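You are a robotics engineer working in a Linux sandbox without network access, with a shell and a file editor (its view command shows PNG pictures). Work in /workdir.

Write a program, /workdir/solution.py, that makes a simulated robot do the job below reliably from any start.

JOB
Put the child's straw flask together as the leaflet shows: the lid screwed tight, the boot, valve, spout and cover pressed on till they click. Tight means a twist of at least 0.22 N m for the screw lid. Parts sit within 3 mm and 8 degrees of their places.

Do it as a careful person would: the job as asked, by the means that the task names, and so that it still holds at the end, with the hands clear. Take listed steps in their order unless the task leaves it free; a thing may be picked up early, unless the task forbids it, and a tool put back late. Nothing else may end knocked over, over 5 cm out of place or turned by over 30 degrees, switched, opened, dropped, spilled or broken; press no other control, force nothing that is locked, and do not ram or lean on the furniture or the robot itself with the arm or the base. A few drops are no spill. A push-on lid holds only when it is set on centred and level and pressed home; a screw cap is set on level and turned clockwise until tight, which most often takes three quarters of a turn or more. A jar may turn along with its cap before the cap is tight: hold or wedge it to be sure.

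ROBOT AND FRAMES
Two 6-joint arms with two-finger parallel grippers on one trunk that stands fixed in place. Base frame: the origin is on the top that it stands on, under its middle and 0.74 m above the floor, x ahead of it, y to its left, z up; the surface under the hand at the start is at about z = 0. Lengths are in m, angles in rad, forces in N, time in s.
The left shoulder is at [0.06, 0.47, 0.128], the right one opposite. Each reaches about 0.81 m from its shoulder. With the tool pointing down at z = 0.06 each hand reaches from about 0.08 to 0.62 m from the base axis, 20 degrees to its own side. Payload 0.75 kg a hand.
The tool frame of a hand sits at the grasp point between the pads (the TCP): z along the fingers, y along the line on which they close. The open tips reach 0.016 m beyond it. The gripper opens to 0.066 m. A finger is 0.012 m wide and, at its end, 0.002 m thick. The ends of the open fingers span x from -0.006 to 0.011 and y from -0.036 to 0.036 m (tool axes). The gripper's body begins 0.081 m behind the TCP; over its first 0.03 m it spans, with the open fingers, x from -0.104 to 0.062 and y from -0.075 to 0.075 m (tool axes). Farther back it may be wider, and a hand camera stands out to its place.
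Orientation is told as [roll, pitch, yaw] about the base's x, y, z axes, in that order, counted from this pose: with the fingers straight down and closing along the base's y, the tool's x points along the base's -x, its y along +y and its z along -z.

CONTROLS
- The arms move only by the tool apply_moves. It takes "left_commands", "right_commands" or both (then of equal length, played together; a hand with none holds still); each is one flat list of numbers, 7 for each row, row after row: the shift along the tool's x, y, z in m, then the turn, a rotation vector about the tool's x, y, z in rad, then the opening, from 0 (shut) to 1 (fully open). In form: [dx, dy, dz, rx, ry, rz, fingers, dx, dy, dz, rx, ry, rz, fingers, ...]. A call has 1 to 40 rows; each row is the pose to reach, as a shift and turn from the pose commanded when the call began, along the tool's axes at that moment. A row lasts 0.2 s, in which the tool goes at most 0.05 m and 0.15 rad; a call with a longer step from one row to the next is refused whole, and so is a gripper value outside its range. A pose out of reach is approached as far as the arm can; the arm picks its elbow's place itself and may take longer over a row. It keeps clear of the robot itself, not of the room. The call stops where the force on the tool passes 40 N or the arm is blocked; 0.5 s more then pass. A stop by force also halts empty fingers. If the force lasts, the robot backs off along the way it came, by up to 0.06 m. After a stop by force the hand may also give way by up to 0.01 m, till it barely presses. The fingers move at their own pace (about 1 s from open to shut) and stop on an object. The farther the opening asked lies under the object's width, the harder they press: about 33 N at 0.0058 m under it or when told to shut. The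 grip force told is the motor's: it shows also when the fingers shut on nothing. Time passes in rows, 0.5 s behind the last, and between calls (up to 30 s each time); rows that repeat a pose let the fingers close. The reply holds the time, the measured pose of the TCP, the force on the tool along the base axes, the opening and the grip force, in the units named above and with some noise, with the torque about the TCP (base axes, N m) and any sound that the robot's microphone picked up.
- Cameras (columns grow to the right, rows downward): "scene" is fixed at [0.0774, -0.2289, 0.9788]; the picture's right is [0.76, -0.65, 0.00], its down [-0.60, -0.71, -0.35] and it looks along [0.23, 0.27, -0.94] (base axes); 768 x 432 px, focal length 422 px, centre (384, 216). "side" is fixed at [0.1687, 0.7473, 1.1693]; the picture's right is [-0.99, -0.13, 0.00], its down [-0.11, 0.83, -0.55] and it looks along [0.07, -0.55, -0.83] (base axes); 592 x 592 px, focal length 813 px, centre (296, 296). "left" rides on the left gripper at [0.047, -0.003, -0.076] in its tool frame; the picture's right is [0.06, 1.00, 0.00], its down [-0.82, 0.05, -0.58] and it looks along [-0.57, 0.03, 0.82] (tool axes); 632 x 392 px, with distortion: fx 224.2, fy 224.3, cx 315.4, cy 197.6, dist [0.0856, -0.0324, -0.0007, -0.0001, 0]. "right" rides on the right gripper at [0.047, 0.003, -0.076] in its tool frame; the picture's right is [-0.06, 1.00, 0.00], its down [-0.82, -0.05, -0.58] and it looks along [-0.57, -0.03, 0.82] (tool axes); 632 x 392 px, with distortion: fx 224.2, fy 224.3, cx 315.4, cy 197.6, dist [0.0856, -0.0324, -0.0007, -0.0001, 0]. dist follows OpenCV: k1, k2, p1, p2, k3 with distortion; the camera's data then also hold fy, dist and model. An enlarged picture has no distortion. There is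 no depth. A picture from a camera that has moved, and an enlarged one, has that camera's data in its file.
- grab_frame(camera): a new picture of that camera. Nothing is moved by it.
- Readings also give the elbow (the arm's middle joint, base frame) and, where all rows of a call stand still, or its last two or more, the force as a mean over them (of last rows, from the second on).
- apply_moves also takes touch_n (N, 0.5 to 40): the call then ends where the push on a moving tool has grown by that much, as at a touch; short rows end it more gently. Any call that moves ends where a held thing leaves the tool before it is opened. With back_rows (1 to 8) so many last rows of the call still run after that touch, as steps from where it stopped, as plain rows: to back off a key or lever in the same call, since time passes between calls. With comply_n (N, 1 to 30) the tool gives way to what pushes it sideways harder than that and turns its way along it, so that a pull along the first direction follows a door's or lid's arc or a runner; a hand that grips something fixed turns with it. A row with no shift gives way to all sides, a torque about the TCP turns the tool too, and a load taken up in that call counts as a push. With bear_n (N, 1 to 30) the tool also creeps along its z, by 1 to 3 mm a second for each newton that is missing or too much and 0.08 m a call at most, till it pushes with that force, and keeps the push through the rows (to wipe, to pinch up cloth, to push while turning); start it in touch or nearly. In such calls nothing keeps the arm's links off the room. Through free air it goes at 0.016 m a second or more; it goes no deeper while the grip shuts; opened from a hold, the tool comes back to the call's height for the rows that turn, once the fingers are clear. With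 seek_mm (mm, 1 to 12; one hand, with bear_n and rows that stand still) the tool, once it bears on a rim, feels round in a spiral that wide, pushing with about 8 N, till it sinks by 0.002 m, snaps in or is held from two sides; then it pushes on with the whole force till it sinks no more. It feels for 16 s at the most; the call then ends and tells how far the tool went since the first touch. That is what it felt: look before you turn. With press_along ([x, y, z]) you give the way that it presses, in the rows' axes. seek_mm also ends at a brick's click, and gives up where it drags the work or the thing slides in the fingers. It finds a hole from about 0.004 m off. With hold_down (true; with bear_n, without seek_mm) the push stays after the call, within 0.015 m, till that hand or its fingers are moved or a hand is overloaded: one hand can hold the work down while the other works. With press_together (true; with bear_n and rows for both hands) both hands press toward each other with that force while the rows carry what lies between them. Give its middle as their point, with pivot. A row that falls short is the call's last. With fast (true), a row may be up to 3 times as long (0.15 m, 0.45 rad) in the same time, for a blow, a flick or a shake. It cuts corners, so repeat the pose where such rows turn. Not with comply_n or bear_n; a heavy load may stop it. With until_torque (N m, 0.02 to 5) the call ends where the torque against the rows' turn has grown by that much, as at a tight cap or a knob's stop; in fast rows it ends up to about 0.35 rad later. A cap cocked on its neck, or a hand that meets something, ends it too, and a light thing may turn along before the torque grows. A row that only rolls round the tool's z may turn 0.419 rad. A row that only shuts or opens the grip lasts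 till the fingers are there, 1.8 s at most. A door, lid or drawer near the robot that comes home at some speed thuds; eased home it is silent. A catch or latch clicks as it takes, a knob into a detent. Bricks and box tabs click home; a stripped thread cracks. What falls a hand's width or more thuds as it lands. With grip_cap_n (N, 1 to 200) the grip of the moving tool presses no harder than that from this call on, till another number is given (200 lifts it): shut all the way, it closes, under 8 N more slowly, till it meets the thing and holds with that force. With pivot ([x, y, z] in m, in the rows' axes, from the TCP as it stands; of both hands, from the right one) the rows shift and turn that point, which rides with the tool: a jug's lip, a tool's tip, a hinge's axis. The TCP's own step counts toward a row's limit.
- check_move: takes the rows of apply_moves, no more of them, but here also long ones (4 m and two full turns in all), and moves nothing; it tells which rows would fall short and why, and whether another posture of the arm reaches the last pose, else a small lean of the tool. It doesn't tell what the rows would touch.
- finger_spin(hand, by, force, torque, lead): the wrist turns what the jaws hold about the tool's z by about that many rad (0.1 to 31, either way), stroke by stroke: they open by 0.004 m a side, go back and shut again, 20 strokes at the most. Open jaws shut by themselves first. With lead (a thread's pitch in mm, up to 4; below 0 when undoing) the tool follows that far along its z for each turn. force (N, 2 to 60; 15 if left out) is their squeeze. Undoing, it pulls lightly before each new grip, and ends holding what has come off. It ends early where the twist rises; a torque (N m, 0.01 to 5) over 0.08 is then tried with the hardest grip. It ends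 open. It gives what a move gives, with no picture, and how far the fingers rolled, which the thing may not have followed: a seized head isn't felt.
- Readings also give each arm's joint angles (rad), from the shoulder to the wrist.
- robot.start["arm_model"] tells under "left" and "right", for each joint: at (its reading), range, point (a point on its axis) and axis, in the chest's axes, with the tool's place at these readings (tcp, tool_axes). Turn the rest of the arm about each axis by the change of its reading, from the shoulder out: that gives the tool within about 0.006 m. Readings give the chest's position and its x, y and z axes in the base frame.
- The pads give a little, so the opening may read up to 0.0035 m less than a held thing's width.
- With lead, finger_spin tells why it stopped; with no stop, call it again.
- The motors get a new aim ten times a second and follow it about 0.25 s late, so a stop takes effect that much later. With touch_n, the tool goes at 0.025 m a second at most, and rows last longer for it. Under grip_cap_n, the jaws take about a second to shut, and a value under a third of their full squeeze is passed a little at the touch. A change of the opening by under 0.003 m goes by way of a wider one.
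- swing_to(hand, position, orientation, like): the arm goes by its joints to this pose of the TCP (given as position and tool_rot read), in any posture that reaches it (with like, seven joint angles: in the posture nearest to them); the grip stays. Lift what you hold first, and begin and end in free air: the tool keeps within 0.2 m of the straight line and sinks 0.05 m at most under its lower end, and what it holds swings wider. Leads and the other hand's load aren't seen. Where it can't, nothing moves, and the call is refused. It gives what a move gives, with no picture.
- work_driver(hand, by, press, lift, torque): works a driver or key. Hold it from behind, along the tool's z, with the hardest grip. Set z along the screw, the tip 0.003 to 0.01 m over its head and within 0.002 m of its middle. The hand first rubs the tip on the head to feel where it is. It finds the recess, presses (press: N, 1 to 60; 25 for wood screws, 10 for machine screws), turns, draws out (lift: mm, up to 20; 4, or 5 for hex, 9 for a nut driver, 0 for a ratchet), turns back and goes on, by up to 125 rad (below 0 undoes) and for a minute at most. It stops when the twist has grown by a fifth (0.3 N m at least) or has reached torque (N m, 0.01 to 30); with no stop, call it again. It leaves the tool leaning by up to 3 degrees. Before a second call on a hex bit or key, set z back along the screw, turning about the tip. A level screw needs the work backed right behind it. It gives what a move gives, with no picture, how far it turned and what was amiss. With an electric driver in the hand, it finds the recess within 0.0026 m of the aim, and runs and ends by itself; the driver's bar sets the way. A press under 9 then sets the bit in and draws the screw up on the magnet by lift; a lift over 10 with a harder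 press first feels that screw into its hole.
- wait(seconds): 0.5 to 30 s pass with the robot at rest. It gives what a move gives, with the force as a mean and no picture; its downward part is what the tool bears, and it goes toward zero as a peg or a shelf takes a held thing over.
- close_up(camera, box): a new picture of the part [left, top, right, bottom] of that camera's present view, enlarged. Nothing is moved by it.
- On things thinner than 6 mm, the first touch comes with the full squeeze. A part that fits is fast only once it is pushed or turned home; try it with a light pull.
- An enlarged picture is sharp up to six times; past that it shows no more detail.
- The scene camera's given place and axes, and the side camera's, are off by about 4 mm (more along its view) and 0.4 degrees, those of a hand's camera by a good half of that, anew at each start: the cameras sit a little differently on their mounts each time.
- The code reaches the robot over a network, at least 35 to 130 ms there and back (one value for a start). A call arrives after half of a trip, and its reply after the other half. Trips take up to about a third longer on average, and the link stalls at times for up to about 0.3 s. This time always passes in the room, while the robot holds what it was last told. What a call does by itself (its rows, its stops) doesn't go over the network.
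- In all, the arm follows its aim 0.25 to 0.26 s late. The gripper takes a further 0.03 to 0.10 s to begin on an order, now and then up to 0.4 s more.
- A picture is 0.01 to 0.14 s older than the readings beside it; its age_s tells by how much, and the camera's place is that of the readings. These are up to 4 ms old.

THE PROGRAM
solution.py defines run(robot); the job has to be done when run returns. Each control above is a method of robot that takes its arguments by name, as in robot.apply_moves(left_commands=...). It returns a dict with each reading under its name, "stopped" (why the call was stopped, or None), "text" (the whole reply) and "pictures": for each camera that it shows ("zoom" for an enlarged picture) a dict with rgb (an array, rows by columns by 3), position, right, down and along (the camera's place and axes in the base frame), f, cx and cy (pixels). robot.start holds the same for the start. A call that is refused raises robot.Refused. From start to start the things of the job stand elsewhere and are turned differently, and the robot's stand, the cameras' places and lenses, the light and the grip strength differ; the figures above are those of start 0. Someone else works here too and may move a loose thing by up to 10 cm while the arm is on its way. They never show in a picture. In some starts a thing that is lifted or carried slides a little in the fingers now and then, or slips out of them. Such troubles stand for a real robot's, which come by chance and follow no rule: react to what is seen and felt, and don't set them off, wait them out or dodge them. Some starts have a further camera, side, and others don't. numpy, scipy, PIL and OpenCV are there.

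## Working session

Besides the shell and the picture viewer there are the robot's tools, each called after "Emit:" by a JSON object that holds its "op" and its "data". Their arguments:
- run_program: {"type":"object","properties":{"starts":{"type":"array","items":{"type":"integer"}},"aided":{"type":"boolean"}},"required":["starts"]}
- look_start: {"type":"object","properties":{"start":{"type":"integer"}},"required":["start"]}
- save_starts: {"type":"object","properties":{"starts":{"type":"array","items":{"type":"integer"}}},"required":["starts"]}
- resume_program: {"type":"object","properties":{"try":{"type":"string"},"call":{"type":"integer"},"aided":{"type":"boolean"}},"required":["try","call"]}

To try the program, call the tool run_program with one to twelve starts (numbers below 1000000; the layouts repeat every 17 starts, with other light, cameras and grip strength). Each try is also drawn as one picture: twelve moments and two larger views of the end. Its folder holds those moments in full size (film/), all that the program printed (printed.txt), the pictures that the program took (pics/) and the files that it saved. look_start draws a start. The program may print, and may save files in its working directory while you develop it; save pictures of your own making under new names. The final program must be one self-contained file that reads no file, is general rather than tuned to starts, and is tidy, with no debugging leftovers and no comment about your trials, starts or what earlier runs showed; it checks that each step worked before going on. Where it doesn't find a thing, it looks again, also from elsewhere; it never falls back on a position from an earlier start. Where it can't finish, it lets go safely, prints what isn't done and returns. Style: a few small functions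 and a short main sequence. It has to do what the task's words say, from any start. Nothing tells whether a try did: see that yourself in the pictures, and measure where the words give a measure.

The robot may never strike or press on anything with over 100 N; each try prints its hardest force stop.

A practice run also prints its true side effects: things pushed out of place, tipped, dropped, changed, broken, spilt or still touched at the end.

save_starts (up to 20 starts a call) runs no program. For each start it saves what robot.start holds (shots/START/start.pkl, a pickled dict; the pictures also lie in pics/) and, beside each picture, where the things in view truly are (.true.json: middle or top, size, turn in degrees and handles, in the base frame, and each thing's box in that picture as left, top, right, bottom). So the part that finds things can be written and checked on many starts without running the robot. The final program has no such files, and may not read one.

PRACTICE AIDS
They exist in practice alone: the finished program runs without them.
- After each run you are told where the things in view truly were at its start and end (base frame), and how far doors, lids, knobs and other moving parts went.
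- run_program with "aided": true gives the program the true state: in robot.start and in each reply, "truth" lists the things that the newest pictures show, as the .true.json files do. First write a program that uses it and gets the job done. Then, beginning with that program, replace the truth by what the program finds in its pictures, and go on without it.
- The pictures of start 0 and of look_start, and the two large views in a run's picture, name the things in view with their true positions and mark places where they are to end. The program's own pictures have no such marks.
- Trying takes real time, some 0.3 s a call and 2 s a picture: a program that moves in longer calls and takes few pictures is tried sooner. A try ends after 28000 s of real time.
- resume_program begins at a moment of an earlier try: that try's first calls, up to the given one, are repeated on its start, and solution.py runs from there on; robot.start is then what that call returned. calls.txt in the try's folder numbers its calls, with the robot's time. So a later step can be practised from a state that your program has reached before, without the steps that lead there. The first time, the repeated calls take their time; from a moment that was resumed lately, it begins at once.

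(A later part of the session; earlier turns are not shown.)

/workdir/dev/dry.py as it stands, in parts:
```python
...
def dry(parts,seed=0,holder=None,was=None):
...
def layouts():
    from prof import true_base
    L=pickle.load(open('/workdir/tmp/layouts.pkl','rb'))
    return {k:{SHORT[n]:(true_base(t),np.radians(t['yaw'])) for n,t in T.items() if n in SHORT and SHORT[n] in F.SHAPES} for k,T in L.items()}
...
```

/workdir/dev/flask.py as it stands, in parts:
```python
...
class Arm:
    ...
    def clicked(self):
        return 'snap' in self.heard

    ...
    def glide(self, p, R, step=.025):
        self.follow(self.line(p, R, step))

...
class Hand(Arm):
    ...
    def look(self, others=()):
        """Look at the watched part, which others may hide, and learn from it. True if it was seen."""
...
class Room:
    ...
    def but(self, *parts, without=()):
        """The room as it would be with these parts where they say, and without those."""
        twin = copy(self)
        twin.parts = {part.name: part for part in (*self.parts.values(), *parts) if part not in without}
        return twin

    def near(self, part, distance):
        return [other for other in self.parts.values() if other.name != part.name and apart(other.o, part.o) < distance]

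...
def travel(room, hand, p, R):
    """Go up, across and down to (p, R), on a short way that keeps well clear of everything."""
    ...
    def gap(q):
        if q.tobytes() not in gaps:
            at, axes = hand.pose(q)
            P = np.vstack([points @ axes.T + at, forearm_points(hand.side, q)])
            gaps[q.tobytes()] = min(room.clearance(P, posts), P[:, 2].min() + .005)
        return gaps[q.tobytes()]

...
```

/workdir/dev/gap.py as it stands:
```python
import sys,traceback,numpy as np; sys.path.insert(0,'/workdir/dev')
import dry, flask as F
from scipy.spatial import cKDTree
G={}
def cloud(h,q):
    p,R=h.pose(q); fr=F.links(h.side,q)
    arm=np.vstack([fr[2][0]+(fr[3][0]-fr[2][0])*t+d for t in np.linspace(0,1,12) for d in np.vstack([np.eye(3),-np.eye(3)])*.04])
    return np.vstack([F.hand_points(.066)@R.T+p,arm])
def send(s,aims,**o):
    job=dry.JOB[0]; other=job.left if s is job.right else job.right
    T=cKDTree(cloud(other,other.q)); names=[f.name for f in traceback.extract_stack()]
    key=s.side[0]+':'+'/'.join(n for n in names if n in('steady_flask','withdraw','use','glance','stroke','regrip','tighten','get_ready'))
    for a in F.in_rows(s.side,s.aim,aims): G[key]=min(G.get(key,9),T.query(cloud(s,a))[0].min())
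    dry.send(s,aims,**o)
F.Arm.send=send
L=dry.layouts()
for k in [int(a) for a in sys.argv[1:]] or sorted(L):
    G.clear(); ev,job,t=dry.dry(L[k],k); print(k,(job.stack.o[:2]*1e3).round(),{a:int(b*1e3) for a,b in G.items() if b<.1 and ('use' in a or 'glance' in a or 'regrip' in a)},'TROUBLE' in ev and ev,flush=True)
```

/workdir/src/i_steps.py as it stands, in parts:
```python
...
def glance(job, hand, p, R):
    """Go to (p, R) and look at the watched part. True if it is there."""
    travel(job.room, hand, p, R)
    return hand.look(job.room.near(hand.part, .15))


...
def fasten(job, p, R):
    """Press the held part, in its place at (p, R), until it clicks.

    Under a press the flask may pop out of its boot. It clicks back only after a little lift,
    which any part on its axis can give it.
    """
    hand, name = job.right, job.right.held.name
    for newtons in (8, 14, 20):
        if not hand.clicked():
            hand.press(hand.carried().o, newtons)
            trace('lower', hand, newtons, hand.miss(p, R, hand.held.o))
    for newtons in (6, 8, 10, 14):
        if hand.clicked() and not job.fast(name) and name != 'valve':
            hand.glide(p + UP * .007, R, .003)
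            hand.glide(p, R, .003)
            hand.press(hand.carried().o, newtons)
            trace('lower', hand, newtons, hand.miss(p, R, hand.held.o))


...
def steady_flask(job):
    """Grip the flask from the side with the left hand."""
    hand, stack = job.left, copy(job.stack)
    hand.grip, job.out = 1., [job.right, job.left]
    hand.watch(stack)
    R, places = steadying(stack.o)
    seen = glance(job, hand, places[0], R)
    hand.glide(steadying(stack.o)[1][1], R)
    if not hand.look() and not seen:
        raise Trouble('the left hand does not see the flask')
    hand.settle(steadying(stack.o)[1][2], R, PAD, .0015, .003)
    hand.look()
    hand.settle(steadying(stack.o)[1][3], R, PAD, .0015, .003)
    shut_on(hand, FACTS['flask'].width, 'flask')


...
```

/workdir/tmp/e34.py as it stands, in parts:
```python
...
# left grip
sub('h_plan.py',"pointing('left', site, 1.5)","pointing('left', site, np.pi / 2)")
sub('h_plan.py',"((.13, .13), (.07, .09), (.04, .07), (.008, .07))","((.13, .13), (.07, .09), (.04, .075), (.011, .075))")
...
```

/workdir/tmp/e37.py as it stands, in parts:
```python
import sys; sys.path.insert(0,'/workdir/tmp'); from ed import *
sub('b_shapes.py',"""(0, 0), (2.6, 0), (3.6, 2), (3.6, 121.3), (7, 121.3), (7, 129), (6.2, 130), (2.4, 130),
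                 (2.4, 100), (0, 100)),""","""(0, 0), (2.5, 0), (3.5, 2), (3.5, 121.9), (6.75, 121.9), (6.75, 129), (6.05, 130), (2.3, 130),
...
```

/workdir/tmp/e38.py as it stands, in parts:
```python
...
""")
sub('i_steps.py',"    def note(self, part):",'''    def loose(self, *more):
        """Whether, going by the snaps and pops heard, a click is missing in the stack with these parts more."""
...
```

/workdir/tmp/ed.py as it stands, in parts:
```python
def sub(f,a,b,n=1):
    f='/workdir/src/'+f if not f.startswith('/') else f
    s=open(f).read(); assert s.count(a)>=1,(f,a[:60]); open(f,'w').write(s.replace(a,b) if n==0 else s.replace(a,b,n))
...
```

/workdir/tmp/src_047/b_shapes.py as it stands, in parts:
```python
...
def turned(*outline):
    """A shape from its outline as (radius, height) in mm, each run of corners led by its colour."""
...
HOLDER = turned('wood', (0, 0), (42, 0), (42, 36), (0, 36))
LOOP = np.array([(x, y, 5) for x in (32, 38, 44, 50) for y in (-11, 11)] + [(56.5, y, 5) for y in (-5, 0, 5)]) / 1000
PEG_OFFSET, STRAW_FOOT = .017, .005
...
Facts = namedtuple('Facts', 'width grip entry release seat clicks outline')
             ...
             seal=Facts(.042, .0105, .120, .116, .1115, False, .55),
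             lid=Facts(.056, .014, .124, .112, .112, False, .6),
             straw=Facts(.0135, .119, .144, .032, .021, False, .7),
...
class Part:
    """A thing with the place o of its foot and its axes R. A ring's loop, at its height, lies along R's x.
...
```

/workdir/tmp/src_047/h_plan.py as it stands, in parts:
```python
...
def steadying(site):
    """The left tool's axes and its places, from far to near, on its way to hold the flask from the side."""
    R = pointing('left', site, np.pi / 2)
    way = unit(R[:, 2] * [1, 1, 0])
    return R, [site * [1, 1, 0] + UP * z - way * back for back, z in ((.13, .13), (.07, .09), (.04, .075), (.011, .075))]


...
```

```bash
cd /workdir; export OMP_NUM_THREADS=1 OPENBLAS_NUM_THREADS=1; python3 - <<'X'
import sys; sys.path.insert(0,'/workdir/tmp')
from ed import *
sub('h_plan.py',"((.13, .13), (.07, .09)","((.15, .14), (.07, .09)")
sub('b_shapes.py',"LOOP = np.array(","HAND_ON_LID = turned('dark', (0, 0), (105, 0), (105, 450), (0, 450))\nLOOP = np.array(")
sub('i_steps.py',"""    seen = glance(job, hand, places[0], R)
    hand.glide(steadying(stack.o)[1][1], R)
""","""    travel(job.room.but(Part('right hand', stack.o, shape=HAND_ON_LID)), hand, places[0], R)
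    seen = hand.look(job.room.near(stack, .15))
    hand.glide(steadying(stack.o)[1][1], R)
""")
X
python3 dev/build.py; sed -i "s/'use','glance'/'use','travel'/; s/'glance' in a/'travel' in a/" dev/gap.py; timeout 560 python3 dev/gap.py
```

```text
0 [ 197. -146.] {'r:use/travel': 93, 'l:steady_flask/travel': 74, 'r:regrip': 16} False
1 [ 180. -160.] {'r:use/travel': 93, 'l:steady_flask/travel': 76, 'r:regrip': 16} False
2 [ 180. -140.] {'r:use/travel': 93, 'l:steady_flask/travel': 59, 'r:regrip': 16} False
3 [ 267. -178.] {'r:use/travel': 92, 'l:steady_flask/travel': 53, 'r:regrip': 15} False
4 [ 180. -160.] {'r:use/travel': 93, 'l:steady_flask/travel': 76, 'r:regrip': 16} False
5 [ 240. -160.] {'l:steady_flask/travel': 60, 'r:regrip': 13, 'r:use/travel': 96} False
6 [ 180. -120.] {'r:use/travel': 93, 'l:steady_flask/travel': 57, 'r:regrip': 16} False
7 [180. -80.] {'r:use/travel': 92, 'l:steady_flask/travel': 62, 'r:regrip': 16} False
8 [200. -80.] {'r:use/travel': 93, 'l:steady_flask/travel': 60, 'r:regrip': 16} False
9 [ 220. -160.] {'r:use/travel': 95, 'l:steady_flask/travel': 62, 'r:regrip': 15} False
10 [ 300. -160.] {'r:use/travel': 91, 'l:steady_flask/travel': 67, 'r:regrip': 13} False
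11 [ 160. -200.] {'r:use/travel': 92, 'l:steady_flask/travel': 60, 'r:regrip': 16} False
12 [ 277. -233.] {'l:steady_flask/travel': 69, 'r:regrip': 13, 'r:use/travel': 91} False
13 [ 240. -120.] {'r:use/travel': 95, 'l:steady_flask/travel': 52, 'r:regrip': 13} False
14 [ 200. -120.] {'r:use/travel': 93, 'l:steady_flask/travel': 75, 'r:regrip': 16} False
15 [ 200. -140.] {'r:use/travel': 94, 'l:steady_flask/travel': 74, 'r:regrip': 16} False
16 [ 180. -180.] {'r:use/travel': 93, 'l:steady_flask/travel': 54, 'r:regrip': 16} False
```

```bash
cd /workdir; export OMP_NUM_THREADS=1 OPENBLAS_NUM_THREADS=1; cat > tmp/way.py <<'X'
import sys,traceback,numpy as np; sys.path.insert(0,'/workdir/dev')
import dry, flask as F
np.set_printoptions(precision=2,suppress=True)
F.stroke0=F.stroke
def stroke(job): F.stroke0(job); return True
F.stroke=stroke
c0=F.cheapest
def cheapest(nodes,costs,goal,gap,least):
    w=c0(nodes,costs,goal,gap,least)
    if w is None: print(least,goal,len(nodes),nodes[0],nodes[goal],[round(gap(q),3) for q in nodes[:goal+1]])
    return w
F.cheapest=cheapest
L=dry.layouts(); print(dry.dry(L[1],1)[0])
X
python3 tmp/way.py
```

```text
0.006 4 26 [ 1.2  -0.04  1.94  0.    1.25  2.91] [ 0.   -0.41  1.67  0.    1.89 -1.2 ] [np.float64(0.002), np.float64(0.164), np.float64(0.144), np.float64(0.124), np.float64(0.115)]
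-0.002 4 26 [ 1.2  -0.04  1.94  0.    1.25  2.91] [ 0.   -0.41  1.67  0.    1.89 -1.2 ] [np.float64(0.002), np.float64(0.164), np.float64(0.144), np.float64(0.124), np.float64(0.115)]
sta:r0.2 fla:l0.0 fla:r0.0 rin:l0.0 rin:r0.0 sea:l0.0 sea:r0.0 lid:r0.0 sta:r0.0 swing TROUBLE the right hand has no clear way ['attempt', 'screw_lid', 'sits', 'use', 'travel']
```

```bash
cd /workdir; export OMP_NUM_THREADS=1 OPENBLAS_NUM_THREADS=1; python3 - <<'X'
import sys; sys.path.insert(0,'/workdir/tmp')
from ed import *
sub('b_shapes.py',"lid=Facts(.056, .014, .124, .112, .112,","lid=Facts(.056, .014, .124, .114, .112,")
sub('i_steps.py',"    for newtons in (8, 14, 20):\n        if not hand.clicked():","    for newtons in (4, 8, 14, 20):\n        if not hand.clicked():")
X
python3 dev/build.py final; python3 dev/dry.py 16 | cut -c1-200; cp -r src tmp/src_048
```

```text
16 [ 180. -180.] 32s 2113 rows cov:r0.0 sta:r0.0 fla:r0.0 rin:r0.5 sea:l0.0 sea:r0.0 lid:l0.0 lid:r0.0 sta:r0.0 swing swing str:r0.6 val:r0.0 spo:r0.6 cov:r0.0
```

Emit:
{"op": "run_program", "data": {"starts": [168,169,170,171,172,173,174,175,181,182,183,186], "aided": false}}

```text
start 168: the program ran to its end; ended at 651 s after 328 calls; force stops 0; side effects: none; picture: runs/048_start168/film.png
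truly, at the start (base frame, m): rubber flask boot middle [0.096, -0.181, 0.011], turned 155.0 degrees; carrying ring middle [0.464, 0.332, 0.005], turned 60.0 degrees; mouth seal middle [0.167, 0.031, 0.006], turned 131.0 degrees; drinking straw middle [0.464, -0.264, 0.07], turned 122.0 degrees; small steel flask middle [0.365, 0.12, 0.058], turned 168.0 degrees; screw lid middle [0.309, -0.177, 0.019], turned 56.0 degrees; air valve middle [0.22, 0.169, 0.006], turned -145.0 degrees; drinking spout middle [0.563, -0.23, 0.017], turned -22.0 degrees; spout cover middle [0.356, 0.009, 0.023], turned -91.0 degrees; straw holder middle [0.464, -0.264, 0.018], turned -52.0 degrees; straw flask leaflet middle [0.642, 0.015, 0.133], turned -88.0 degrees
truly, at the end (base frame, m): rubber flask boot middle [0.198, -0.14, 0.011], turned 137.0 degrees; carrying ring middle [0.189, -0.155, 0.099], turned -123.0 degrees; mouth seal middle [0.198, -0.14, 0.118], turned 119.0 degrees; drinking straw middle [0.198, -0.141, 0.086], turned 171.0 degrees; small steel flask middle [0.198, -0.14, 0.062], turned 114.0 degrees; screw lid middle [0.198, -0.14, 0.125], turned 90.0 degrees; air valve middle [0.198, -0.123, 0.143], turned -156.0 degrees; drinking spout middle [0.198, -0.14, 0.154], turned -128.0 degrees; spout cover middle [0.198, -0.14, 0.153], turned 64.0 degrees; straw holder middle [0.464, -0.264, 0.018], turned -52.0 degrees; round vase middle [0.66, -0.43, 0.095], turned -70.0 degrees
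heard: snap
the flask is in place
the ring sits 4 mm off in the fingers
the ring is in place
the seal is in place
the lid is in place
twist on the lid: 0.43 N m
the straw is in place
heard: snap
the valve is in place
heard: snap
the spout is in place
heard: snap
the cover is in place

start 169: the program ran to its end; ended at 751 s after 354 calls; force stops 0; side effects: none; picture: runs/048_start169/film.png
truly, at the start (base frame, m): rubber flask boot middle [0.154, -0.209, 0.011], turned 21.0 degrees; carrying ring middle [0.139, 0.156, 0.005], turned -85.0 degrees; mouth seal middle [0.243, 0.374, 0.006], turned 26.0 degrees; drinking straw middle [0.11, -0.323, 0.07], turned 95.0 degrees; small steel flask middle [0.148, -0.092, 0.058], turned -59.0 degrees; screw lid middle [0.171, 0.264, 0.019], turned -148.0 degrees; air valve middle [0.254, 0.047, 0.006], turned 93.0 degrees; drinking spout middle [-0.074, -0.1, 0.017], turned -137.0 degrees; spout cover middle [0.184, 0.008, 0.023], turned 13.0 degrees; straw flask leaflet middle [0.446, 0.065, 0.133], turned -92.0 degrees; round vase middle [0.46, -0.38, 0.095], turned -70.0 degrees; straw holder middle [0.11, -0.323, 0.018], turned -79.0 degrees; photo frame middle [0.483, 0.461, 0.104], turned -78.0 degrees
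truly, at the end (base frame, m): rubber flask boot middle [0.178, -0.183, 0.011], turned -68.0 degrees; carrying ring middle [0.194, -0.178, 0.099], turned 20.0 degrees; mouth seal middle [0.178, -0.184, 0.118], turned 14.0 degrees; drinking straw middle [0.178, -0.183, 0.086], turned -59.0 degrees; small steel flask middle [0.178, -0.183, 0.062], turned -49.0 degrees; screw lid middle [0.178, -0.183, 0.125], turned -177.0 degrees; air valve middle [0.161, -0.184, 0.143], turned -67.0 degrees; drinking spout middle [0.178, -0.183, 0.154], turned -5.0 degrees; spout cover middle [0.178, -0.183, 0.153], turned 5.0 degrees; photo frame middle [0.483, 0.461, 0.104], turned -78.0 degrees; round vase middle [0.46, -0.38, 0.095], turned -70.0 degrees; straw holder middle [0.11, -0.323, 0.018], turned -79.0 degrees
heard: snap
the flask is in place
the ring is in place
the seal is in place
heard: pop
heard: snap
the lid is in place
twist on the lid: 0.42 N m
the straw is in place
heard: snap
the valve is in place
heard: snap
the spout is in place
heard: snap
the cover is in place

start 170: the program ran to its end; ended at 720 s after 358 calls; force stops 0; side effects: none; picture: runs/048_start170/film.png
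truly, at the start (base frame, m): rubber flask boot middle [0.196, -0.146, 0.011], turned -98.0 degrees; carrying ring middle [0.173, 0.333, 0.005], turned -13.0 degrees; mouth seal middle [0.42, 0.178, 0.006], turned -131.0 degrees; drinking straw middle [0.464, -0.258, 0.07], turned 113.0 degrees; small steel flask middle [0.209, 0.032, 0.058], turned -92.0 degrees; screw lid middle [0.291, 0.205, 0.019], turned 23.0 degrees; air valve middle [0.495, 0.148, 0.006], turned -126.0 degrees; drinking spout middle [0.236, 0.092, 0.017], turned -83.0 degrees; spout cover middle [0.316, 0.021, 0.023], turned -157.0 degrees; straw holder middle [0.464, -0.258, 0.018], turned -61.0 degrees; straw flask leaflet middle [0.626, 0.158, 0.133], turned -91.0 degrees; round vase middle [0.66, -0.33, 0.095], turned -70.0 degrees
truly, at the end (base frame, m): rubber flask boot middle [0.194, -0.151, 0.011], turned -104.0 degrees; carrying ring middle [0.185, -0.164, 0.099], turned -127.0 degrees; mouth seal middle [0.194, -0.151, 0.118], turned -148.0 degrees; drinking straw middle [0.194, -0.151, 0.086], turned 119.0 degrees; small steel flask middle [0.194, -0.151, 0.062], turned 2.0 degrees; screw lid middle [0.194, -0.151, 0.125], turned 28.0 degrees; air valve middle [0.209, -0.143, 0.143], turned 145.0 degrees; drinking spout middle [0.194, -0.151, 0.154], turned -95.0 degrees; spout cover middle [0.194, -0.151, 0.153], turned -144.0 degrees; straw holder middle [0.463, -0.258, 0.018], turned -61.0 degrees
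heard: snap
the flask is in place
the ring is in place
the seal is in place
the lid is in place
twist on the lid: 0.43 N m
the straw is in place
heard: snap
the valve is in place
heard: snap
the spout is in place
heard: snap
the cover is in place

start 171: the program ran to its end; ended at 660 s after 353 calls; force stops 0; side effects: none; picture: runs/048_start171/film.png
truly, at the start (base frame, m): rubber flask boot middle [0.207, 0.075, 0.011], turned 77.0 degrees; carrying ring middle [0.1, 0.248, 0.005], turned 55.0 degrees; mouth seal middle [0.368, 0.238, 0.006], turned -77.0 degrees; drinking straw middle [0.347, -0.321, 0.07], turned 75.0 degrees; small steel flask middle [0.239, 0.392, 0.058], turned -58.0 degrees; screw lid middle [0.272, -0.083, 0.019], turned -91.0 degrees; air valve middle [0.43, -0.363, 0.006], turned -74.0 degrees; drinking spout middle [0.339, -0.027, 0.017], turned -1.0 degrees; spout cover middle [0.197, -0.279, 0.023], turned 47.0 degrees; straw holder middle [0.347, -0.321, 0.018], turned -99.0 degrees; straw flask leaflet middle [0.536, 0.058, 0.133], turned -91.0 degrees; round vase middle [0.61, -0.38, 0.095], turned -70.0 degrees
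truly, at the end (base frame, m): rubber flask boot middle [0.18, -0.167, 0.011], turned 64.0 degrees; carrying ring middle [0.163, -0.168, 0.099], turned -174.0 degrees; mouth seal middle [0.18, -0.167, 0.118], turned -25.0 degrees; drinking straw middle [0.181, -0.167, 0.086], turned 124.0 degrees; small steel flask middle [0.18, -0.167, 0.062], turned -122.0 degrees; screw lid middle [0.18, -0.167, 0.125], turned -87.0 degrees; air valve middle [0.181, -0.184, 0.143], turned -132.0 degrees; drinking spout middle [0.18, -0.167, 0.154], turned 18.0 degrees; spout cover middle [0.18, -0.167, 0.153], turned 64.0 degrees; straw holder middle [0.347, -0.321, 0.018], turned -99.0 degrees; photo frame middle [0.633, 0.461, 0.104], turned -78.0 degrees; round vase middle [0.61, -0.38, 0.095], turned -70.0 degrees
heard: snap
the flask is in place
the ring is in place
the seal is in place
the lid is in place
twist on the lid: 0.47 N m
the straw is in place
heard: snap
the valve is in place
heard: snap
the spout is in place
heard: snap
the cover is in place

start 172: the program ran to its end; ended at 655 s after 346 calls; force stops 0; side effects: none; picture: runs/048_start172/film.png
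truly, at the start (base frame, m): rubber flask boot middle [0.209, 0.081, 0.011], turned 7.0 degrees; carrying ring middle [0.229, 0.339, 0.005], turned -152.0 degrees; mouth seal middle [0.126, 0.164, 0.006], turned -39.0 degrees; drinking straw middle [0.248, -0.361, 0.07], turned 52.0 degrees; small steel flask middle [0.097, 0.286, 0.058], turned -39.0 degrees; screw lid middle [0.239, -0.256, 0.019], turned -59.0 degrees; air valve middle [0.193, -0.034, 0.006], turned 175.0 degrees; drinking spout middle [0.228, -0.013, 0.017], turned 175.0 degrees; spout cover middle [0.081, -0.275, 0.023], turned 15.0 degrees; straw flask leaflet middle [0.432, 0.091, 0.133], turned -95.0 degrees; photo frame middle [0.533, 0.461, 0.104], turned -78.0 degrees; straw holder middle [0.248, -0.361, 0.018], turned -122.0 degrees
truly, at the end (base frame, m): rubber flask boot middle [0.203, -0.203, 0.011], turned -13.0 degrees; carrying ring middle [0.219, -0.198, 0.099], turned 17.0 degrees; mouth seal middle [0.203, -0.204, 0.118], turned 75.0 degrees; drinking straw middle [0.203, -0.203, 0.086], turned 79.0 degrees; small steel flask middle [0.203, -0.203, 0.062], turned 19.0 degrees; screw lid middle [0.203, -0.203, 0.125], turned -62.0 degrees; air valve middle [0.211, -0.218, 0.143], turned -124.0 degrees; drinking spout middle [0.203, -0.203, 0.154], turned -155.0 degrees; spout cover middle [0.203, -0.203, 0.153], turned -18.0 degrees; straw holder middle [0.248, -0.362, 0.018], turned -122.0 degrees; photo frame middle [0.533, 0.461, 0.104], turned -78.0 degrees; round vase middle [0.51, -0.38, 0.095], turned -70.0 degrees
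the flask sits 3 mm off in the fingers
heard: snap
the flask is in place
the ring is in place
the seal is in place
the lid is in place
twist on the lid: 0.46 N m
the straw is in place
heard: snap
the valve is in place
heard: snap
the spout is in place
heard: snap
the cover is in place

start 173: the program ran to its end; ended at 635 s after 331 calls; force stops 0; side effects: none; picture: runs/048_start173/film.png
truly, at the start (base frame, m): rubber flask boot middle [0.267, -0.178, 0.011], turned 148.0 degrees; carrying ring middle [0.329, 0.215, 0.005], turned -4.0 degrees; mouth seal middle [0.419, 0.188, 0.006], turned 116.0 degrees; drinking straw middle [0.386, -0.318, 0.07], turned 65.0 degrees; small steel flask middle [0.298, -0.007, 0.058], turned -156.0 degrees; screw lid middle [0.148, 0.002, 0.019], turned -157.0 degrees; air valve middle [0.212, 0.044, 0.006], turned 156.0 degrees; drinking spout middle [0.308, -0.301, 0.017], turned 49.0 degrees; spout cover middle [0.33, -0.455, 0.023], turned 12.0 degrees; straw holder middle [0.386, -0.318, 0.018], turned -109.0 degrees; straw flask leaflet middle [0.586, -0.042, 0.133], turned -87.0 degrees; round vase middle [0.61, -0.43, 0.095], turned -70.0 degrees
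truly, at the end (base frame, m): rubber flask boot middle [0.263, -0.18, 0.011], turned 148.0 degrees; carrying ring middle [0.252, -0.19, 0.099], turned -138.0 degrees; mouth seal middle [0.263, -0.18, 0.118], turned -105.0 degrees; drinking straw middle [0.263, -0.18, 0.086], turned 105.0 degrees; small steel flask middle [0.263, -0.18, 0.062], turned -160.0 degrees; screw lid middle [0.263, -0.18, 0.125], turned 166.0 degrees; air valve middle [0.247, -0.175, 0.143], turned 86.0 degrees; drinking spout middle [0.263, -0.18, 0.154], turned 74.0 degrees; spout cover middle [0.263, -0.18, 0.153], turned -53.0 degrees; straw holder middle [0.383, -0.318, 0.018], turned -109.0 degrees; photo frame middle [0.633, 0.411, 0.104], turned -78.0 degrees; round vase middle [0.61, -0.43, 0.095], turned -70.0 degrees
heard: snap
the flask is in place
the ring is in place
the seal is in place
the lid is in place
twist on the lid: 0.44 N m
the straw is in place
heard: snap
the valve is in place
heard: snap
the spout is in place
the cover sits 4 mm off in the fingers
the cover sits 4 mm off in the fingers
heard: snap
the cover is in place

start 174: the program ran to its end; ended at 659 s after 337 calls; force stops 0; side effects: none; picture: runs/048_start174/film.png
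truly, at the start (base frame, m): rubber flask boot middle [0.225, -0.16, 0.011], turned 138.0 degrees; carrying ring middle [0.234, 0.308, 0.005], turned 41.0 degrees; mouth seal middle [0.248, -0.069, 0.006], turned -155.0 degrees; drinking straw middle [0.232, -0.423, 0.07], turned 115.0 degrees; small steel flask middle [0.234, 0.081, 0.058], turned -167.0 degrees; screw lid middle [0.035, -0.2, 0.019], turned -136.0 degrees; air valve middle [0.316, -0.165, 0.006], turned -135.0 degrees; drinking spout middle [0.303, 0.041, 0.017], turned -102.0 degrees; spout cover middle [0.262, -0.271, 0.023], turned -25.0 degrees; straw flask leaflet middle [0.5, -0.041, 0.133], turned -85.0 degrees; straw holder middle [0.232, -0.426, 0.018], turned -59.0 degrees; round vase middle [0.56, -0.48, 0.095], turned -70.0 degrees
truly, at the end (base frame, m): rubber flask boot middle [0.176, -0.162, 0.011], turned 144.0 degrees; carrying ring middle [0.17, -0.178, 0.099], turned -110.0 degrees; mouth seal middle [0.176, -0.162, 0.118], turned -162.0 degrees; drinking straw middle [0.176, -0.162, 0.086], turned 178.0 degrees; small steel flask middle [0.176, -0.162, 0.062], turned -165.0 degrees; screw lid middle [0.176, -0.162, 0.125], turned 29.0 degrees; air valve middle [0.191, -0.154, 0.143], turned 134.0 degrees; drinking spout middle [0.176, -0.162, 0.154], turned 130.0 degrees; spout cover middle [0.176, -0.162, 0.153], turned -1.0 degrees; straw holder middle [0.233, -0.427, 0.018], turned -59.0 degrees; round vase middle [0.56, -0.48, 0.095], turned -70.0 degrees; photo frame middle [0.583, 0.361, 0.104], turned -78.0 degrees
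heard: snap
the flask is in place
the ring is not where it was
the ring is in place
the seal is in place
the lid is in place
twist on the lid: 0.47 N m
the straw is in place
heard: snap
the valve is in place
heard: snap
the spout is in place
heard: snap
the cover is in place

start 175: the program ran to its end; ended at 628 s after 338 calls; force stops 0; side effects: none; picture: runs/048_start175/film.png
truly, at the start (base frame, m): rubber flask boot middle [0.074, -0.323, 0.011], turned 82.0 degrees; carrying ring middle [0.092, 0.181, 0.005], turned -78.0 degrees; mouth seal middle [0.224, 0.136, 0.006], turned -130.0 degrees; drinking straw middle [0.284, -0.371, 0.07], turned 60.0 degrees; small steel flask middle [0.176, -0.219, 0.058], turned -20.0 degrees; screw lid middle [0.207, -0.088, 0.019], turned -15.0 degrees; air valve middle [0.312, -0.064, 0.006], turned 51.0 degrees; drinking spout middle [0.235, -0.284, 0.017], turned -113.0 degrees; spout cover middle [0.183, 0.009, 0.023], turned -170.0 degrees; photo frame middle [0.533, 0.361, 0.104], turned -78.0 degrees; straw holder middle [0.284, -0.371, 0.018], turned -114.0 degrees; round vase middle [0.51, -0.48, 0.095], turned -70.0 degrees; straw flask leaflet middle [0.469, -0.058, 0.133], turned -88.0 degrees; salt mill middle [0.52, 0.8, 0.09], turned -90.0 degrees
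truly, at the end (base frame, m): rubber flask boot middle [0.245, -0.163, 0.011], turned 46.0 degrees; carrying ring middle [0.261, -0.168, 0.099], turned -22.0 degrees; mouth seal middle [0.245, -0.163, 0.118], turned -156.0 degrees; drinking straw middle [0.245, -0.162, 0.086], turned 83.0 degrees; small steel flask middle [0.245, -0.163, 0.062], turned -31.0 degrees; screw lid middle [0.245, -0.163, 0.125], turned -38.0 degrees; air valve middle [0.259, -0.173, 0.143], turned 39.0 degrees; drinking spout middle [0.245, -0.163, 0.154], turned 57.0 degrees; spout cover middle [0.245, -0.163, 0.153], turned 171.0 degrees; straw holder middle [0.284, -0.372, 0.018], turned -114.0 degrees; round vase middle [0.51, -0.48, 0.095], turned -70.0 degrees; photo frame middle [0.533, 0.361, 0.104], turned -78.0 degrees
heard: snap
the flask is in place
the ring is in place
the seal is in place
the lid is in place
twist on the lid: 0.52 N m
the straw is in place
heard: snap
the valve is in place
heard: snap
the spout is in place
heard: snap
the cover is in place

start 181: the program ran to its end; ended at 619 s after 332 calls; force stops 0; side effects: none; picture: runs/048_start181/film.png
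truly, at the start (base frame, m): rubber flask boot middle [0.239, 0.099, 0.011], turned -175.0 degrees; carrying ring middle [0.247, -0.068, 0.005], turned -178.0 degrees; mouth seal middle [0.201, 0.327, 0.006], turned -52.0 degrees; drinking straw middle [0.275, -0.345, 0.07], turned 71.0 degrees; small steel flask middle [0.13, 0.008, 0.058], turned 17.0 degrees; screw lid middle [0.351, -0.177, 0.019], turned -164.0 degrees; air valve middle [0.434, -0.358, 0.006], turned 131.0 degrees; drinking spout middle [0.197, 0.003, 0.017], turned 123.0 degrees; spout cover middle [0.349, -0.019, 0.023], turned -29.0 degrees; straw flask leaflet middle [0.54, -0.063, 0.133], turned -86.0 degrees; photo frame middle [0.583, 0.411, 0.104], turned -78.0 degrees; straw holder middle [0.275, -0.345, 0.018], turned -103.0 degrees; round vase middle [0.56, -0.43, 0.095], turned -70.0 degrees
truly, at the end (base frame, m): rubber flask boot middle [0.16, -0.203, 0.011], turned -177.0 degrees; carrying ring middle [0.151, -0.217, 0.099], turned -120.0 degrees; mouth seal middle [0.16, -0.203, 0.118], turned -20.0 degrees; drinking straw middle [0.16, -0.203, 0.086], turned 109.0 degrees; small steel flask middle [0.16, -0.203, 0.062], turned -4.0 degrees; screw lid middle [0.16, -0.203, 0.125], turned -156.0 degrees; air valve middle [0.144, -0.21, 0.144], turned 18.0 degrees; drinking spout middle [0.16, -0.203, 0.154], turned 89.0 degrees; spout cover middle [0.16, -0.203, 0.153], turned -110.0 degrees; straw holder middle [0.274, -0.346, 0.018], turned -103.0 degrees; round vase middle [0.56, -0.43, 0.095], turned -70.0 degrees; photo frame middle [0.583, 0.411, 0.104], turned -78.0 degrees
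heard: snap
the flask is in place
the ring is not where it was
the ring is in place
the seal is in place
the lid is in place
twist on the lid: 0.43 N m
the straw is in place
heard: snap
the valve is in place
heard: snap
the spout is in place
heard: snap
the cover is in place

start 182: the program ran to its end; ended at 531 s after 299 calls; force stops 0; side effects: none; picture: runs/048_start182/film.png
truly, at the start (base frame, m): rubber flask boot middle [0.277, -0.233, 0.011], turned -127.0 degrees; carrying ring middle [0.331, 0.066, 0.005], turned 70.0 degrees; mouth seal middle [0.228, 0.122, 0.006], turned -119.0 degrees; drinking straw middle [0.391, -0.336, 0.07], turned 86.0 degrees; small steel flask middle [0.363, -0.071, 0.058], turned 117.0 degrees; screw lid middle [0.139, -0.341, 0.019], turned -71.0 degrees; air valve middle [0.293, -0.13, 0.006], turned -54.0 degrees; drinking spout middle [0.111, -0.016, 0.017], turned 60.0 degrees; spout cover middle [0.235, -0.008, 0.023], turned -151.0 degrees; straw flask leaflet middle [0.559, -0.018, 0.133], turned -84.0 degrees; straw holder middle [0.391, -0.336, 0.018], turned -88.0 degrees
truly, at the end (base frame, m): rubber flask boot middle [0.275, -0.235, 0.011], turned -134.0 degrees; carrying ring middle [0.292, -0.235, 0.099], turned -2.0 degrees; mouth seal middle [0.275, -0.234, 0.118], turned -21.0 degrees; drinking straw middle [0.276, -0.234, 0.086], turned 121.0 degrees; small steel flask middle [0.275, -0.235, 0.062], turned 97.0 degrees; screw lid middle [0.275, -0.235, 0.125], turned -111.0 degrees; air valve middle [0.269, -0.251, 0.143], turned -115.0 degrees; drinking spout middle [0.275, -0.235, 0.154], turned 73.0 degrees; spout cover middle [0.275, -0.235, 0.153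], turned -165.0 degrees; straw holder middle [0.391, -0.337, 0.018], turned -88.0 degrees; round vase middle [0.61, -0.43, 0.095], turned -70.0 degrees; photo frame middle [0.633, 0.411, 0.104], turned -78.0 degrees
heard: snap
the flask is in place
the ring sits 3 mm off in the fingers
the ring is in place
the seal is not where it was
the seal is in place
the lid is in place
twist on the lid: 0.50 N m
the straw is in place
heard: snap
the valve is in place
heard: snap
the spout is in place
heard: snap
the cover is in place

start 183: the program ran to its end; ended at 616 s after 332 calls; force stops 0; side effects: none; picture: runs/048_start183/film.png
truly, at the start (base frame, m): rubber flask boot middle [0.268, -0.088, 0.011], turned -101.0 degrees; carrying ring middle [0.274, 0.188, 0.005], turned -60.0 degrees; mouth seal middle [0.364, 0.064, 0.006], turned -42.0 degrees; drinking straw middle [0.267, -0.458, 0.07], turned 126.0 degrees; small steel flask middle [0.055, 0.112, 0.058], turned 107.0 degrees; screw lid middle [0.24, 0.034, 0.019], turned -134.0 degrees; air valve middle [0.096, -0.1, 0.006], turned 22.0 degrees; drinking spout middle [0.381, -0.206, 0.017], turned 27.0 degrees; spout cover middle [0.217, -0.244, 0.023], turned -7.0 degrees; straw flask leaflet middle [0.517, -0.071, 0.133], turned -91.0 degrees; straw holder middle [0.267, -0.458, 0.018], turned -48.0 degrees; round vase middle [0.56, -0.53, 0.095], turned -70.0 degrees; photo frame middle [0.583, 0.311, 0.104], turned -78.0 degrees
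truly, at the end (base frame, m): rubber flask boot middle [0.259, -0.145, 0.011], turned -105.0 degrees; carrying ring middle [0.276, -0.142, 0.099], turned 11.0 degrees; mouth seal middle [0.259, -0.144, 0.118], turned -46.0 degrees; drinking straw middle [0.259, -0.145, 0.086], turned 168.0 degrees; small steel flask middle [0.259, -0.145, 0.062], turned -17.0 degrees; screw lid middle [0.259, -0.145, 0.125], turned -153.0 degrees; air valve middle [0.244, -0.152, 0.143], turned -17.0 degrees; drinking spout middle [0.259, -0.145, 0.154], turned -116.0 degrees; spout cover middle [0.259, -0.145, 0.153], turned 127.0 degrees; straw holder middle [0.266, -0.458, 0.018], turned -48.0 degrees; round vase middle [0.56, -0.53, 0.095], turned -70.0 degrees; photo frame middle [0.583, 0.311, 0.104], turned -78.0 degrees
heard: snap
the flask is in place
the ring is in place
the seal is in place
heard: pop
heard: snap
heard: pop
the lid is in place
twist on the lid: 0.42 N m
heard: snap
the straw is in place
heard: snap
the valve is in place
heard: snap
the spout is in place
heard: snap
the cover is in place

start 186: the program ran to its end; ended at 746 s after 367 calls; force stops 0; side effects: none; picture: runs/048_start186/film.png
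truly, at the start (base frame, m): rubber flask boot middle [0.154, -0.209, 0.011], turned 21.0 degrees; carrying ring middle [0.139, 0.156, 0.005], turned -85.0 degrees; mouth seal middle [0.243, 0.375, 0.006], turned 26.0 degrees; drinking straw middle [0.11, -0.323, 0.07], turned 95.0 degrees; small steel flask middle [0.148, -0.092, 0.058], turned -59.0 degrees; screw lid middle [0.171, 0.264, 0.019], turned -148.0 degrees; air valve middle [0.254, 0.048, 0.006], turned 93.0 degrees; drinking spout middle [-0.074, -0.1, 0.017], turned -137.0 degrees; spout cover middle [0.184, 0.008, 0.023], turned 13.0 degrees; straw flask leaflet middle [0.445, 0.066, 0.133], turned -92.0 degrees; round vase middle [0.46, -0.38, 0.095], turned -70.0 degrees; straw holder middle [0.11, -0.323, 0.018], turned -79.0 degrees; photo frame middle [0.483, 0.461, 0.104], turned -78.0 degrees
truly, at the end (base frame, m): rubber flask boot middle [0.182, -0.188, 0.011], turned -91.0 degrees; carrying ring middle [0.198, -0.183, 0.099], turned 19.0 degrees; mouth seal middle [0.182, -0.188, 0.118], turned -46.0 degrees; drinking straw middle [0.182, -0.187, 0.086], turned -60.0 degrees; small steel flask middle [0.182, -0.188, 0.062], turned -35.0 degrees; screw lid middle [0.182, -0.188, 0.125], turned 180.0 degrees; air valve middle [0.165, -0.188, 0.143], turned -94.0 degrees; drinking spout middle [0.182, -0.188, 0.154], turned -108.0 degrees; spout cover middle [0.182, -0.188, 0.153], turned -31.0 degrees; photo frame middle [0.483, 0.461, 0.104], turned -78.0 degrees; round vase middle [0.46, -0.38, 0.095], turned -70.0 degrees; straw holder middle [0.11, -0.323, 0.018], turned -79.0 degrees
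heard: snap
the flask is in place
the ring is in place
the seal is in place
heard: pop
the lid is in place
heard: snap
twist on the lid: 0.43 N m
the straw is in place
heard: snap
the valve is in place
heard: snap
the spout is in place
heard: snap
the cover is in place
```

```bash
cd /workdir && for f in runs/048_start*/solution.py; do cmp -s $f solution.py && echo "same $f" || echo "DIFF $f"; done; python3 -c "import ast;ast.parse(open('solution.py').read());print('parses')"; wc -l solution.py; grep -nE "open\(|pickle|truth|imwrite|np\.load|np\.save|\.json" solution.py; grep -nE "^(import|from) " solution.py; echo ---; for d in runs/048_start*; do echo "== $d"; cat $d/printed.txt | tr '\n' '|' | cut -c1-900; echo; done
```

```text
same runs/048_start168/solution.py
same runs/048_start169/solution.py
same runs/048_start170/solution.py
same runs/048_start171/solution.py
same runs/048_start172/solution.py
same runs/048_start173/solution.py
same runs/048_start174/solution.py
same runs/048_start175/solution.py
same runs/048_start181/solution.py
same runs/048_start182/solution.py
same runs/048_start183/solution.py
same runs/048_start186/solution.py
parses
1919 solution.py
2:from collections import namedtuple
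3:from copy import copy
4:from functools import lru_cache, partial
5:from itertools import chain, groupby, islice, product
7:import cv2
8:import numpy as np
9:from scipy.sparse.csgraph import dijkstra
10:from scipy.spatial import ConvexHull
11:from scipy.spatial.transform import Rotation
---
== runs/048_start168
heard: snap|the flask is in place|the ring sits 4 mm off in the fingers|the ring is in place|the seal is in place|the lid is in place|twist on the lid: 0.43 N m|the straw is in place|heard: snap|the valve is in place|heard: snap|the spout is in place|heard: snap|the cover is in place|

== runs/048_start169
heard: snap|the flask is in place|the ring is in place|the seal is in place|heard: pop|heard: snap|the lid is in place|twist on the lid: 0.42 N m|the straw is in place|heard: snap|the valve is in place|heard: snap|the spout is in place|heard: snap|the cover is in place|

== runs/048_start170
heard: snap|the flask is in place|the ring is in place|the seal is in place|the lid is in place|twist on the lid: 0.43 N m|the straw is in place|heard: snap|the valve is in place|heard: snap|the spout is in place|heard: snap|the cover is in place|

== runs/048_start171
heard: snap|the flask is in place|the ring is in place|the seal is in place|the lid is in place|twist on the lid: 0.47 N m|the straw is in place|heard: snap|the valve is in place|heard: snap|the spout is in place|heard: snap|the cover is in place|

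== runs/048_start172
the flask sits 3 mm off in the fingers|heard: snap|the flask is in place|the ring is in place|the seal is in place|the lid is in place|twist on the lid: 0.46 N m|the straw is in place|heard: snap|the valve is in place|heard: snap|the spout is in place|heard: snap|the cover is in place|

== runs/048_start173
heard: snap|the flask is in place|the ring is in place|the seal is in place|the lid is in place|twist on the lid: 0.44 N m|the straw is in place|heard: snap|the valve is in place|heard: snap|the spout is in place|the cover sits 4 mm off in the fingers|the cover sits 4 mm off in the fingers|heard: snap|the cover is in place|

== runs/048_start174
heard: snap|the flask is in place|the ring is not where it was|the ring is in place|the seal is in place|the lid is in place|twist on the lid: 0.47 N m|the straw is in place|heard: snap|the valve is in place|heard: snap|the spout is in place|heard: snap|the cover is in place|

== runs/048_start175
heard: snap|the flask is in place|the ring is in place|the seal is in place|the lid is in place|twist on the lid: 0.52 N m|the straw is in place|heard: snap|the valve is in place|heard: snap|the spout is in place|heard: snap|the cover is in place|

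== runs/048_start181
heard: snap|the flask is in place|the ring is not where it was|the ring is in place|the seal is in place|the lid is in place|twist on the lid: 0.43 N m|the straw is in place|heard: snap|the valve is in place|heard: snap|the spout is in place|heard: snap|the cover is in place|

== runs/048_start182
heard: snap|the flask is in place|the ring sits 3 mm off in the fingers|the ring is in place|the seal is not where it was|the seal is in place|the lid is in place|twist on the lid: 0.50 N m|the straw is in place|heard: snap|the valve is in place|heard: snap|the spout is in place|heard: snap|the cover is in place|

== runs/048_start183
heard: snap|the flask is in place|the ring is in place|the seal is in place|heard: pop|heard: snap|heard: pop|the lid is in place|twist on the lid: 0.42 N m|heard: snap|the straw is in place|heard: snap|the valve is in place|heard: snap|the spout is in place|heard: snap|the cover is in place|

== runs/048_start186
heard: snap|the flask is in place|the ring is in place|the seal is in place|heard: pop|the lid is in place|heard: snap|twist on the lid: 0.43 N m|the straw is in place|heard: snap|the valve is in place|heard: snap|the spout is in place|heard: snap|the cover is in place|
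```

```bash
cd /workdir && grep -nE "#" solution.py | head -80; echo ...; tail -70 solution.py
```

```text
76:# ---------------------------------------------------------------- the parts
181:# For each part: the width and height at which it is gripped; over the table, the height of its foot when it
182:# can first touch the rest of the flask, when it is let go, and when it is home; whether it clicks home; and
183:# how much of its outline a picture must show.
255:# ---------------------------------------------------------------- seeing
257:HUES = dict(orange=(15, 13, .4), yellow=(43, 14, .62), red=(-2, 14, .5),      # hue, its spread, least saturation
259:FINGER = np.array([(7.7, 0, 15.9), (7.7, 2, 15.9), (-2, 0, 15.9), (-2, 2, 15.9),      # one finger's corners, shut
522:# ---------------------------------------------------------------- one arm
527:PAD = np.array([.003, 0, .0105])                           # the point of the tool that goes on a part's axis
529:STIFFNESS = np.array([43, 265, 227, 10, 37, 10.4])         # of the joints, in N m per rad
698:            if miss[2] < -.001 and self.force[2] > 20:      # it has come down on something
729:# ---------------------------------------------------------------- an arm with its camera
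731:FIT_NOISE = np.array([.0002, .0002, .0003, .003, .003])    # of a part's place and lean as seen
898:# ---------------------------------------------------------------- keeping clear
905:POLE = [(0, 0, .052, .08), (0, 0, .04, .14), (-.015, 0, .04, 2), (-.07, 0, .05, 2)]       # posts are (x, y, radius, top)
1054:# ---------------------------------------------------------------- finding things
1141:# ---------------------------------------------------------------- planning
1144:HEADROOM = .028                                            # of a held part that passes over the stack
1207:    if name == 'spout':                                    # it passes close by the valve, so it keeps off that side
1352:# ---------------------------------------------------------------- keeping track
1458:# ---------------------------------------------------------------- picking up and putting down
1478:            other.o = other.o + shift                      # the camera that placed both was off by the same
1584:# ---------------------------------------------------------------- putting a part on
1640:    if name == 'straw':                                    # its tip stands out against the table, but not against the lid
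1758:# ---------------------------------------------------------------- screwing the lid
1760:THREAD_PITCH, RUN_DOWN, STROKE = .003, 11.3, 5.65           # m per turn; rad before the lid can come tight; rad at a time
1761:TIGHT_ENOUGH, TIGHT_AIM = .3, .4                           # N m as read, friction included
1762:SCREW_PUSH = 3                                             # N; more can pry the boot off
1819:        hand.aim[5] = hand.q[5] + hand.torque[2] / STIFFNESS[5]        # since the stop, only the twist tells the aim
1845:# ---------------------------------------------------------------- the job
1854:                job.note_aloft(lost.placed(job.stack.at(lost.facts.seat), job.stack.R))     # the first place to look
...
        hand.relax()
        if hand.held and not hand.holds():
            lost, hand.held = hand.held, None
            if lost.name != 'stack':
                job.note_aloft(lost.placed(job.stack.at(lost.facts.seat), job.stack.R))     # the first place to look
        if not hand.held:
            hand.fingers(max(hand.grip * FULL_OPENING, hand.opening + .02))
        p, R = hand.pose()
        if R[2, 2] > -.2:
            hand.follow(hand.line(p - R[:, 2] * .09 + UP * .015, R, .015))
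        elif p[2] < .2 and allowed(joints_for(hand.side, p + UP * .04, R)):
            hand.glide(p + UP * .04, R, .015)


def set_aside(job, hand):
    """Put down what a hand still holds: standing if it can, else lying."""
    job.use(hand)
    check_hold(hand)
    part = hand.carried()
    spots = chain(*spots_for(job.room, part, job.site), free_spots(job.room, part, job.site))
    put_down(job, hand, first((spot for spot in spots if table_puts(job.room, hand, hand.held, spot)), f'no room for the {part.name}'))


def recover(job):
    """Draw back, look at the table afresh, and empty the hands; only a straw that can still go on is kept."""
    withdraw(job)
    survey(job)
    for hand in job.hands:
        if hand.held and not (hand is job.right and hand.held.name == 'straw' and stack_puts(job.room, hand, hand.held)):
            set_aside(job, hand)


def attempt(job, step, *args):
    """Do a step; where it goes wrong, recover and try again."""
    trouble = None
    for _ in range(8):
        try:
            if trouble and not isinstance(trouble, Moved):
                recover(job)
            return step(job, *args)
        except job.mishaps as mishap:
            print(mishap)
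            trouble, job.upset = mishap, True
    raise Trouble(f'gave up: {trouble}')


def finish(job):
    """Let go of anything still held, on the table, and take both hands clear."""
    for hand in job.hands:
        if hand.held:
            set_aside(job, hand)
    job.use(None)


def run(robot):
    job = Job(robot)
    steps = [(get_ready,), (survey,), *((mount, name) for name in ORDER[:4]),
             (screw_lid,), (find_lid_peg,), *((mount, name) for name in ORDER[4:])]
    try:
        while steps:
            attempt(job, *steps[0])
            steps.pop(0)
    except Trouble as trouble:
        print(f'{trouble}. Not done:', ', '.join(' '.join([step.__name__, *args]) for step, *args in steps))
    if job.loose():
        print('A part that popped off was not heard to click back on.')
    try:
        attempt(job, finish)
    except Trouble as trouble:
        print(f'{trouble}. The hands are not clear.')
```

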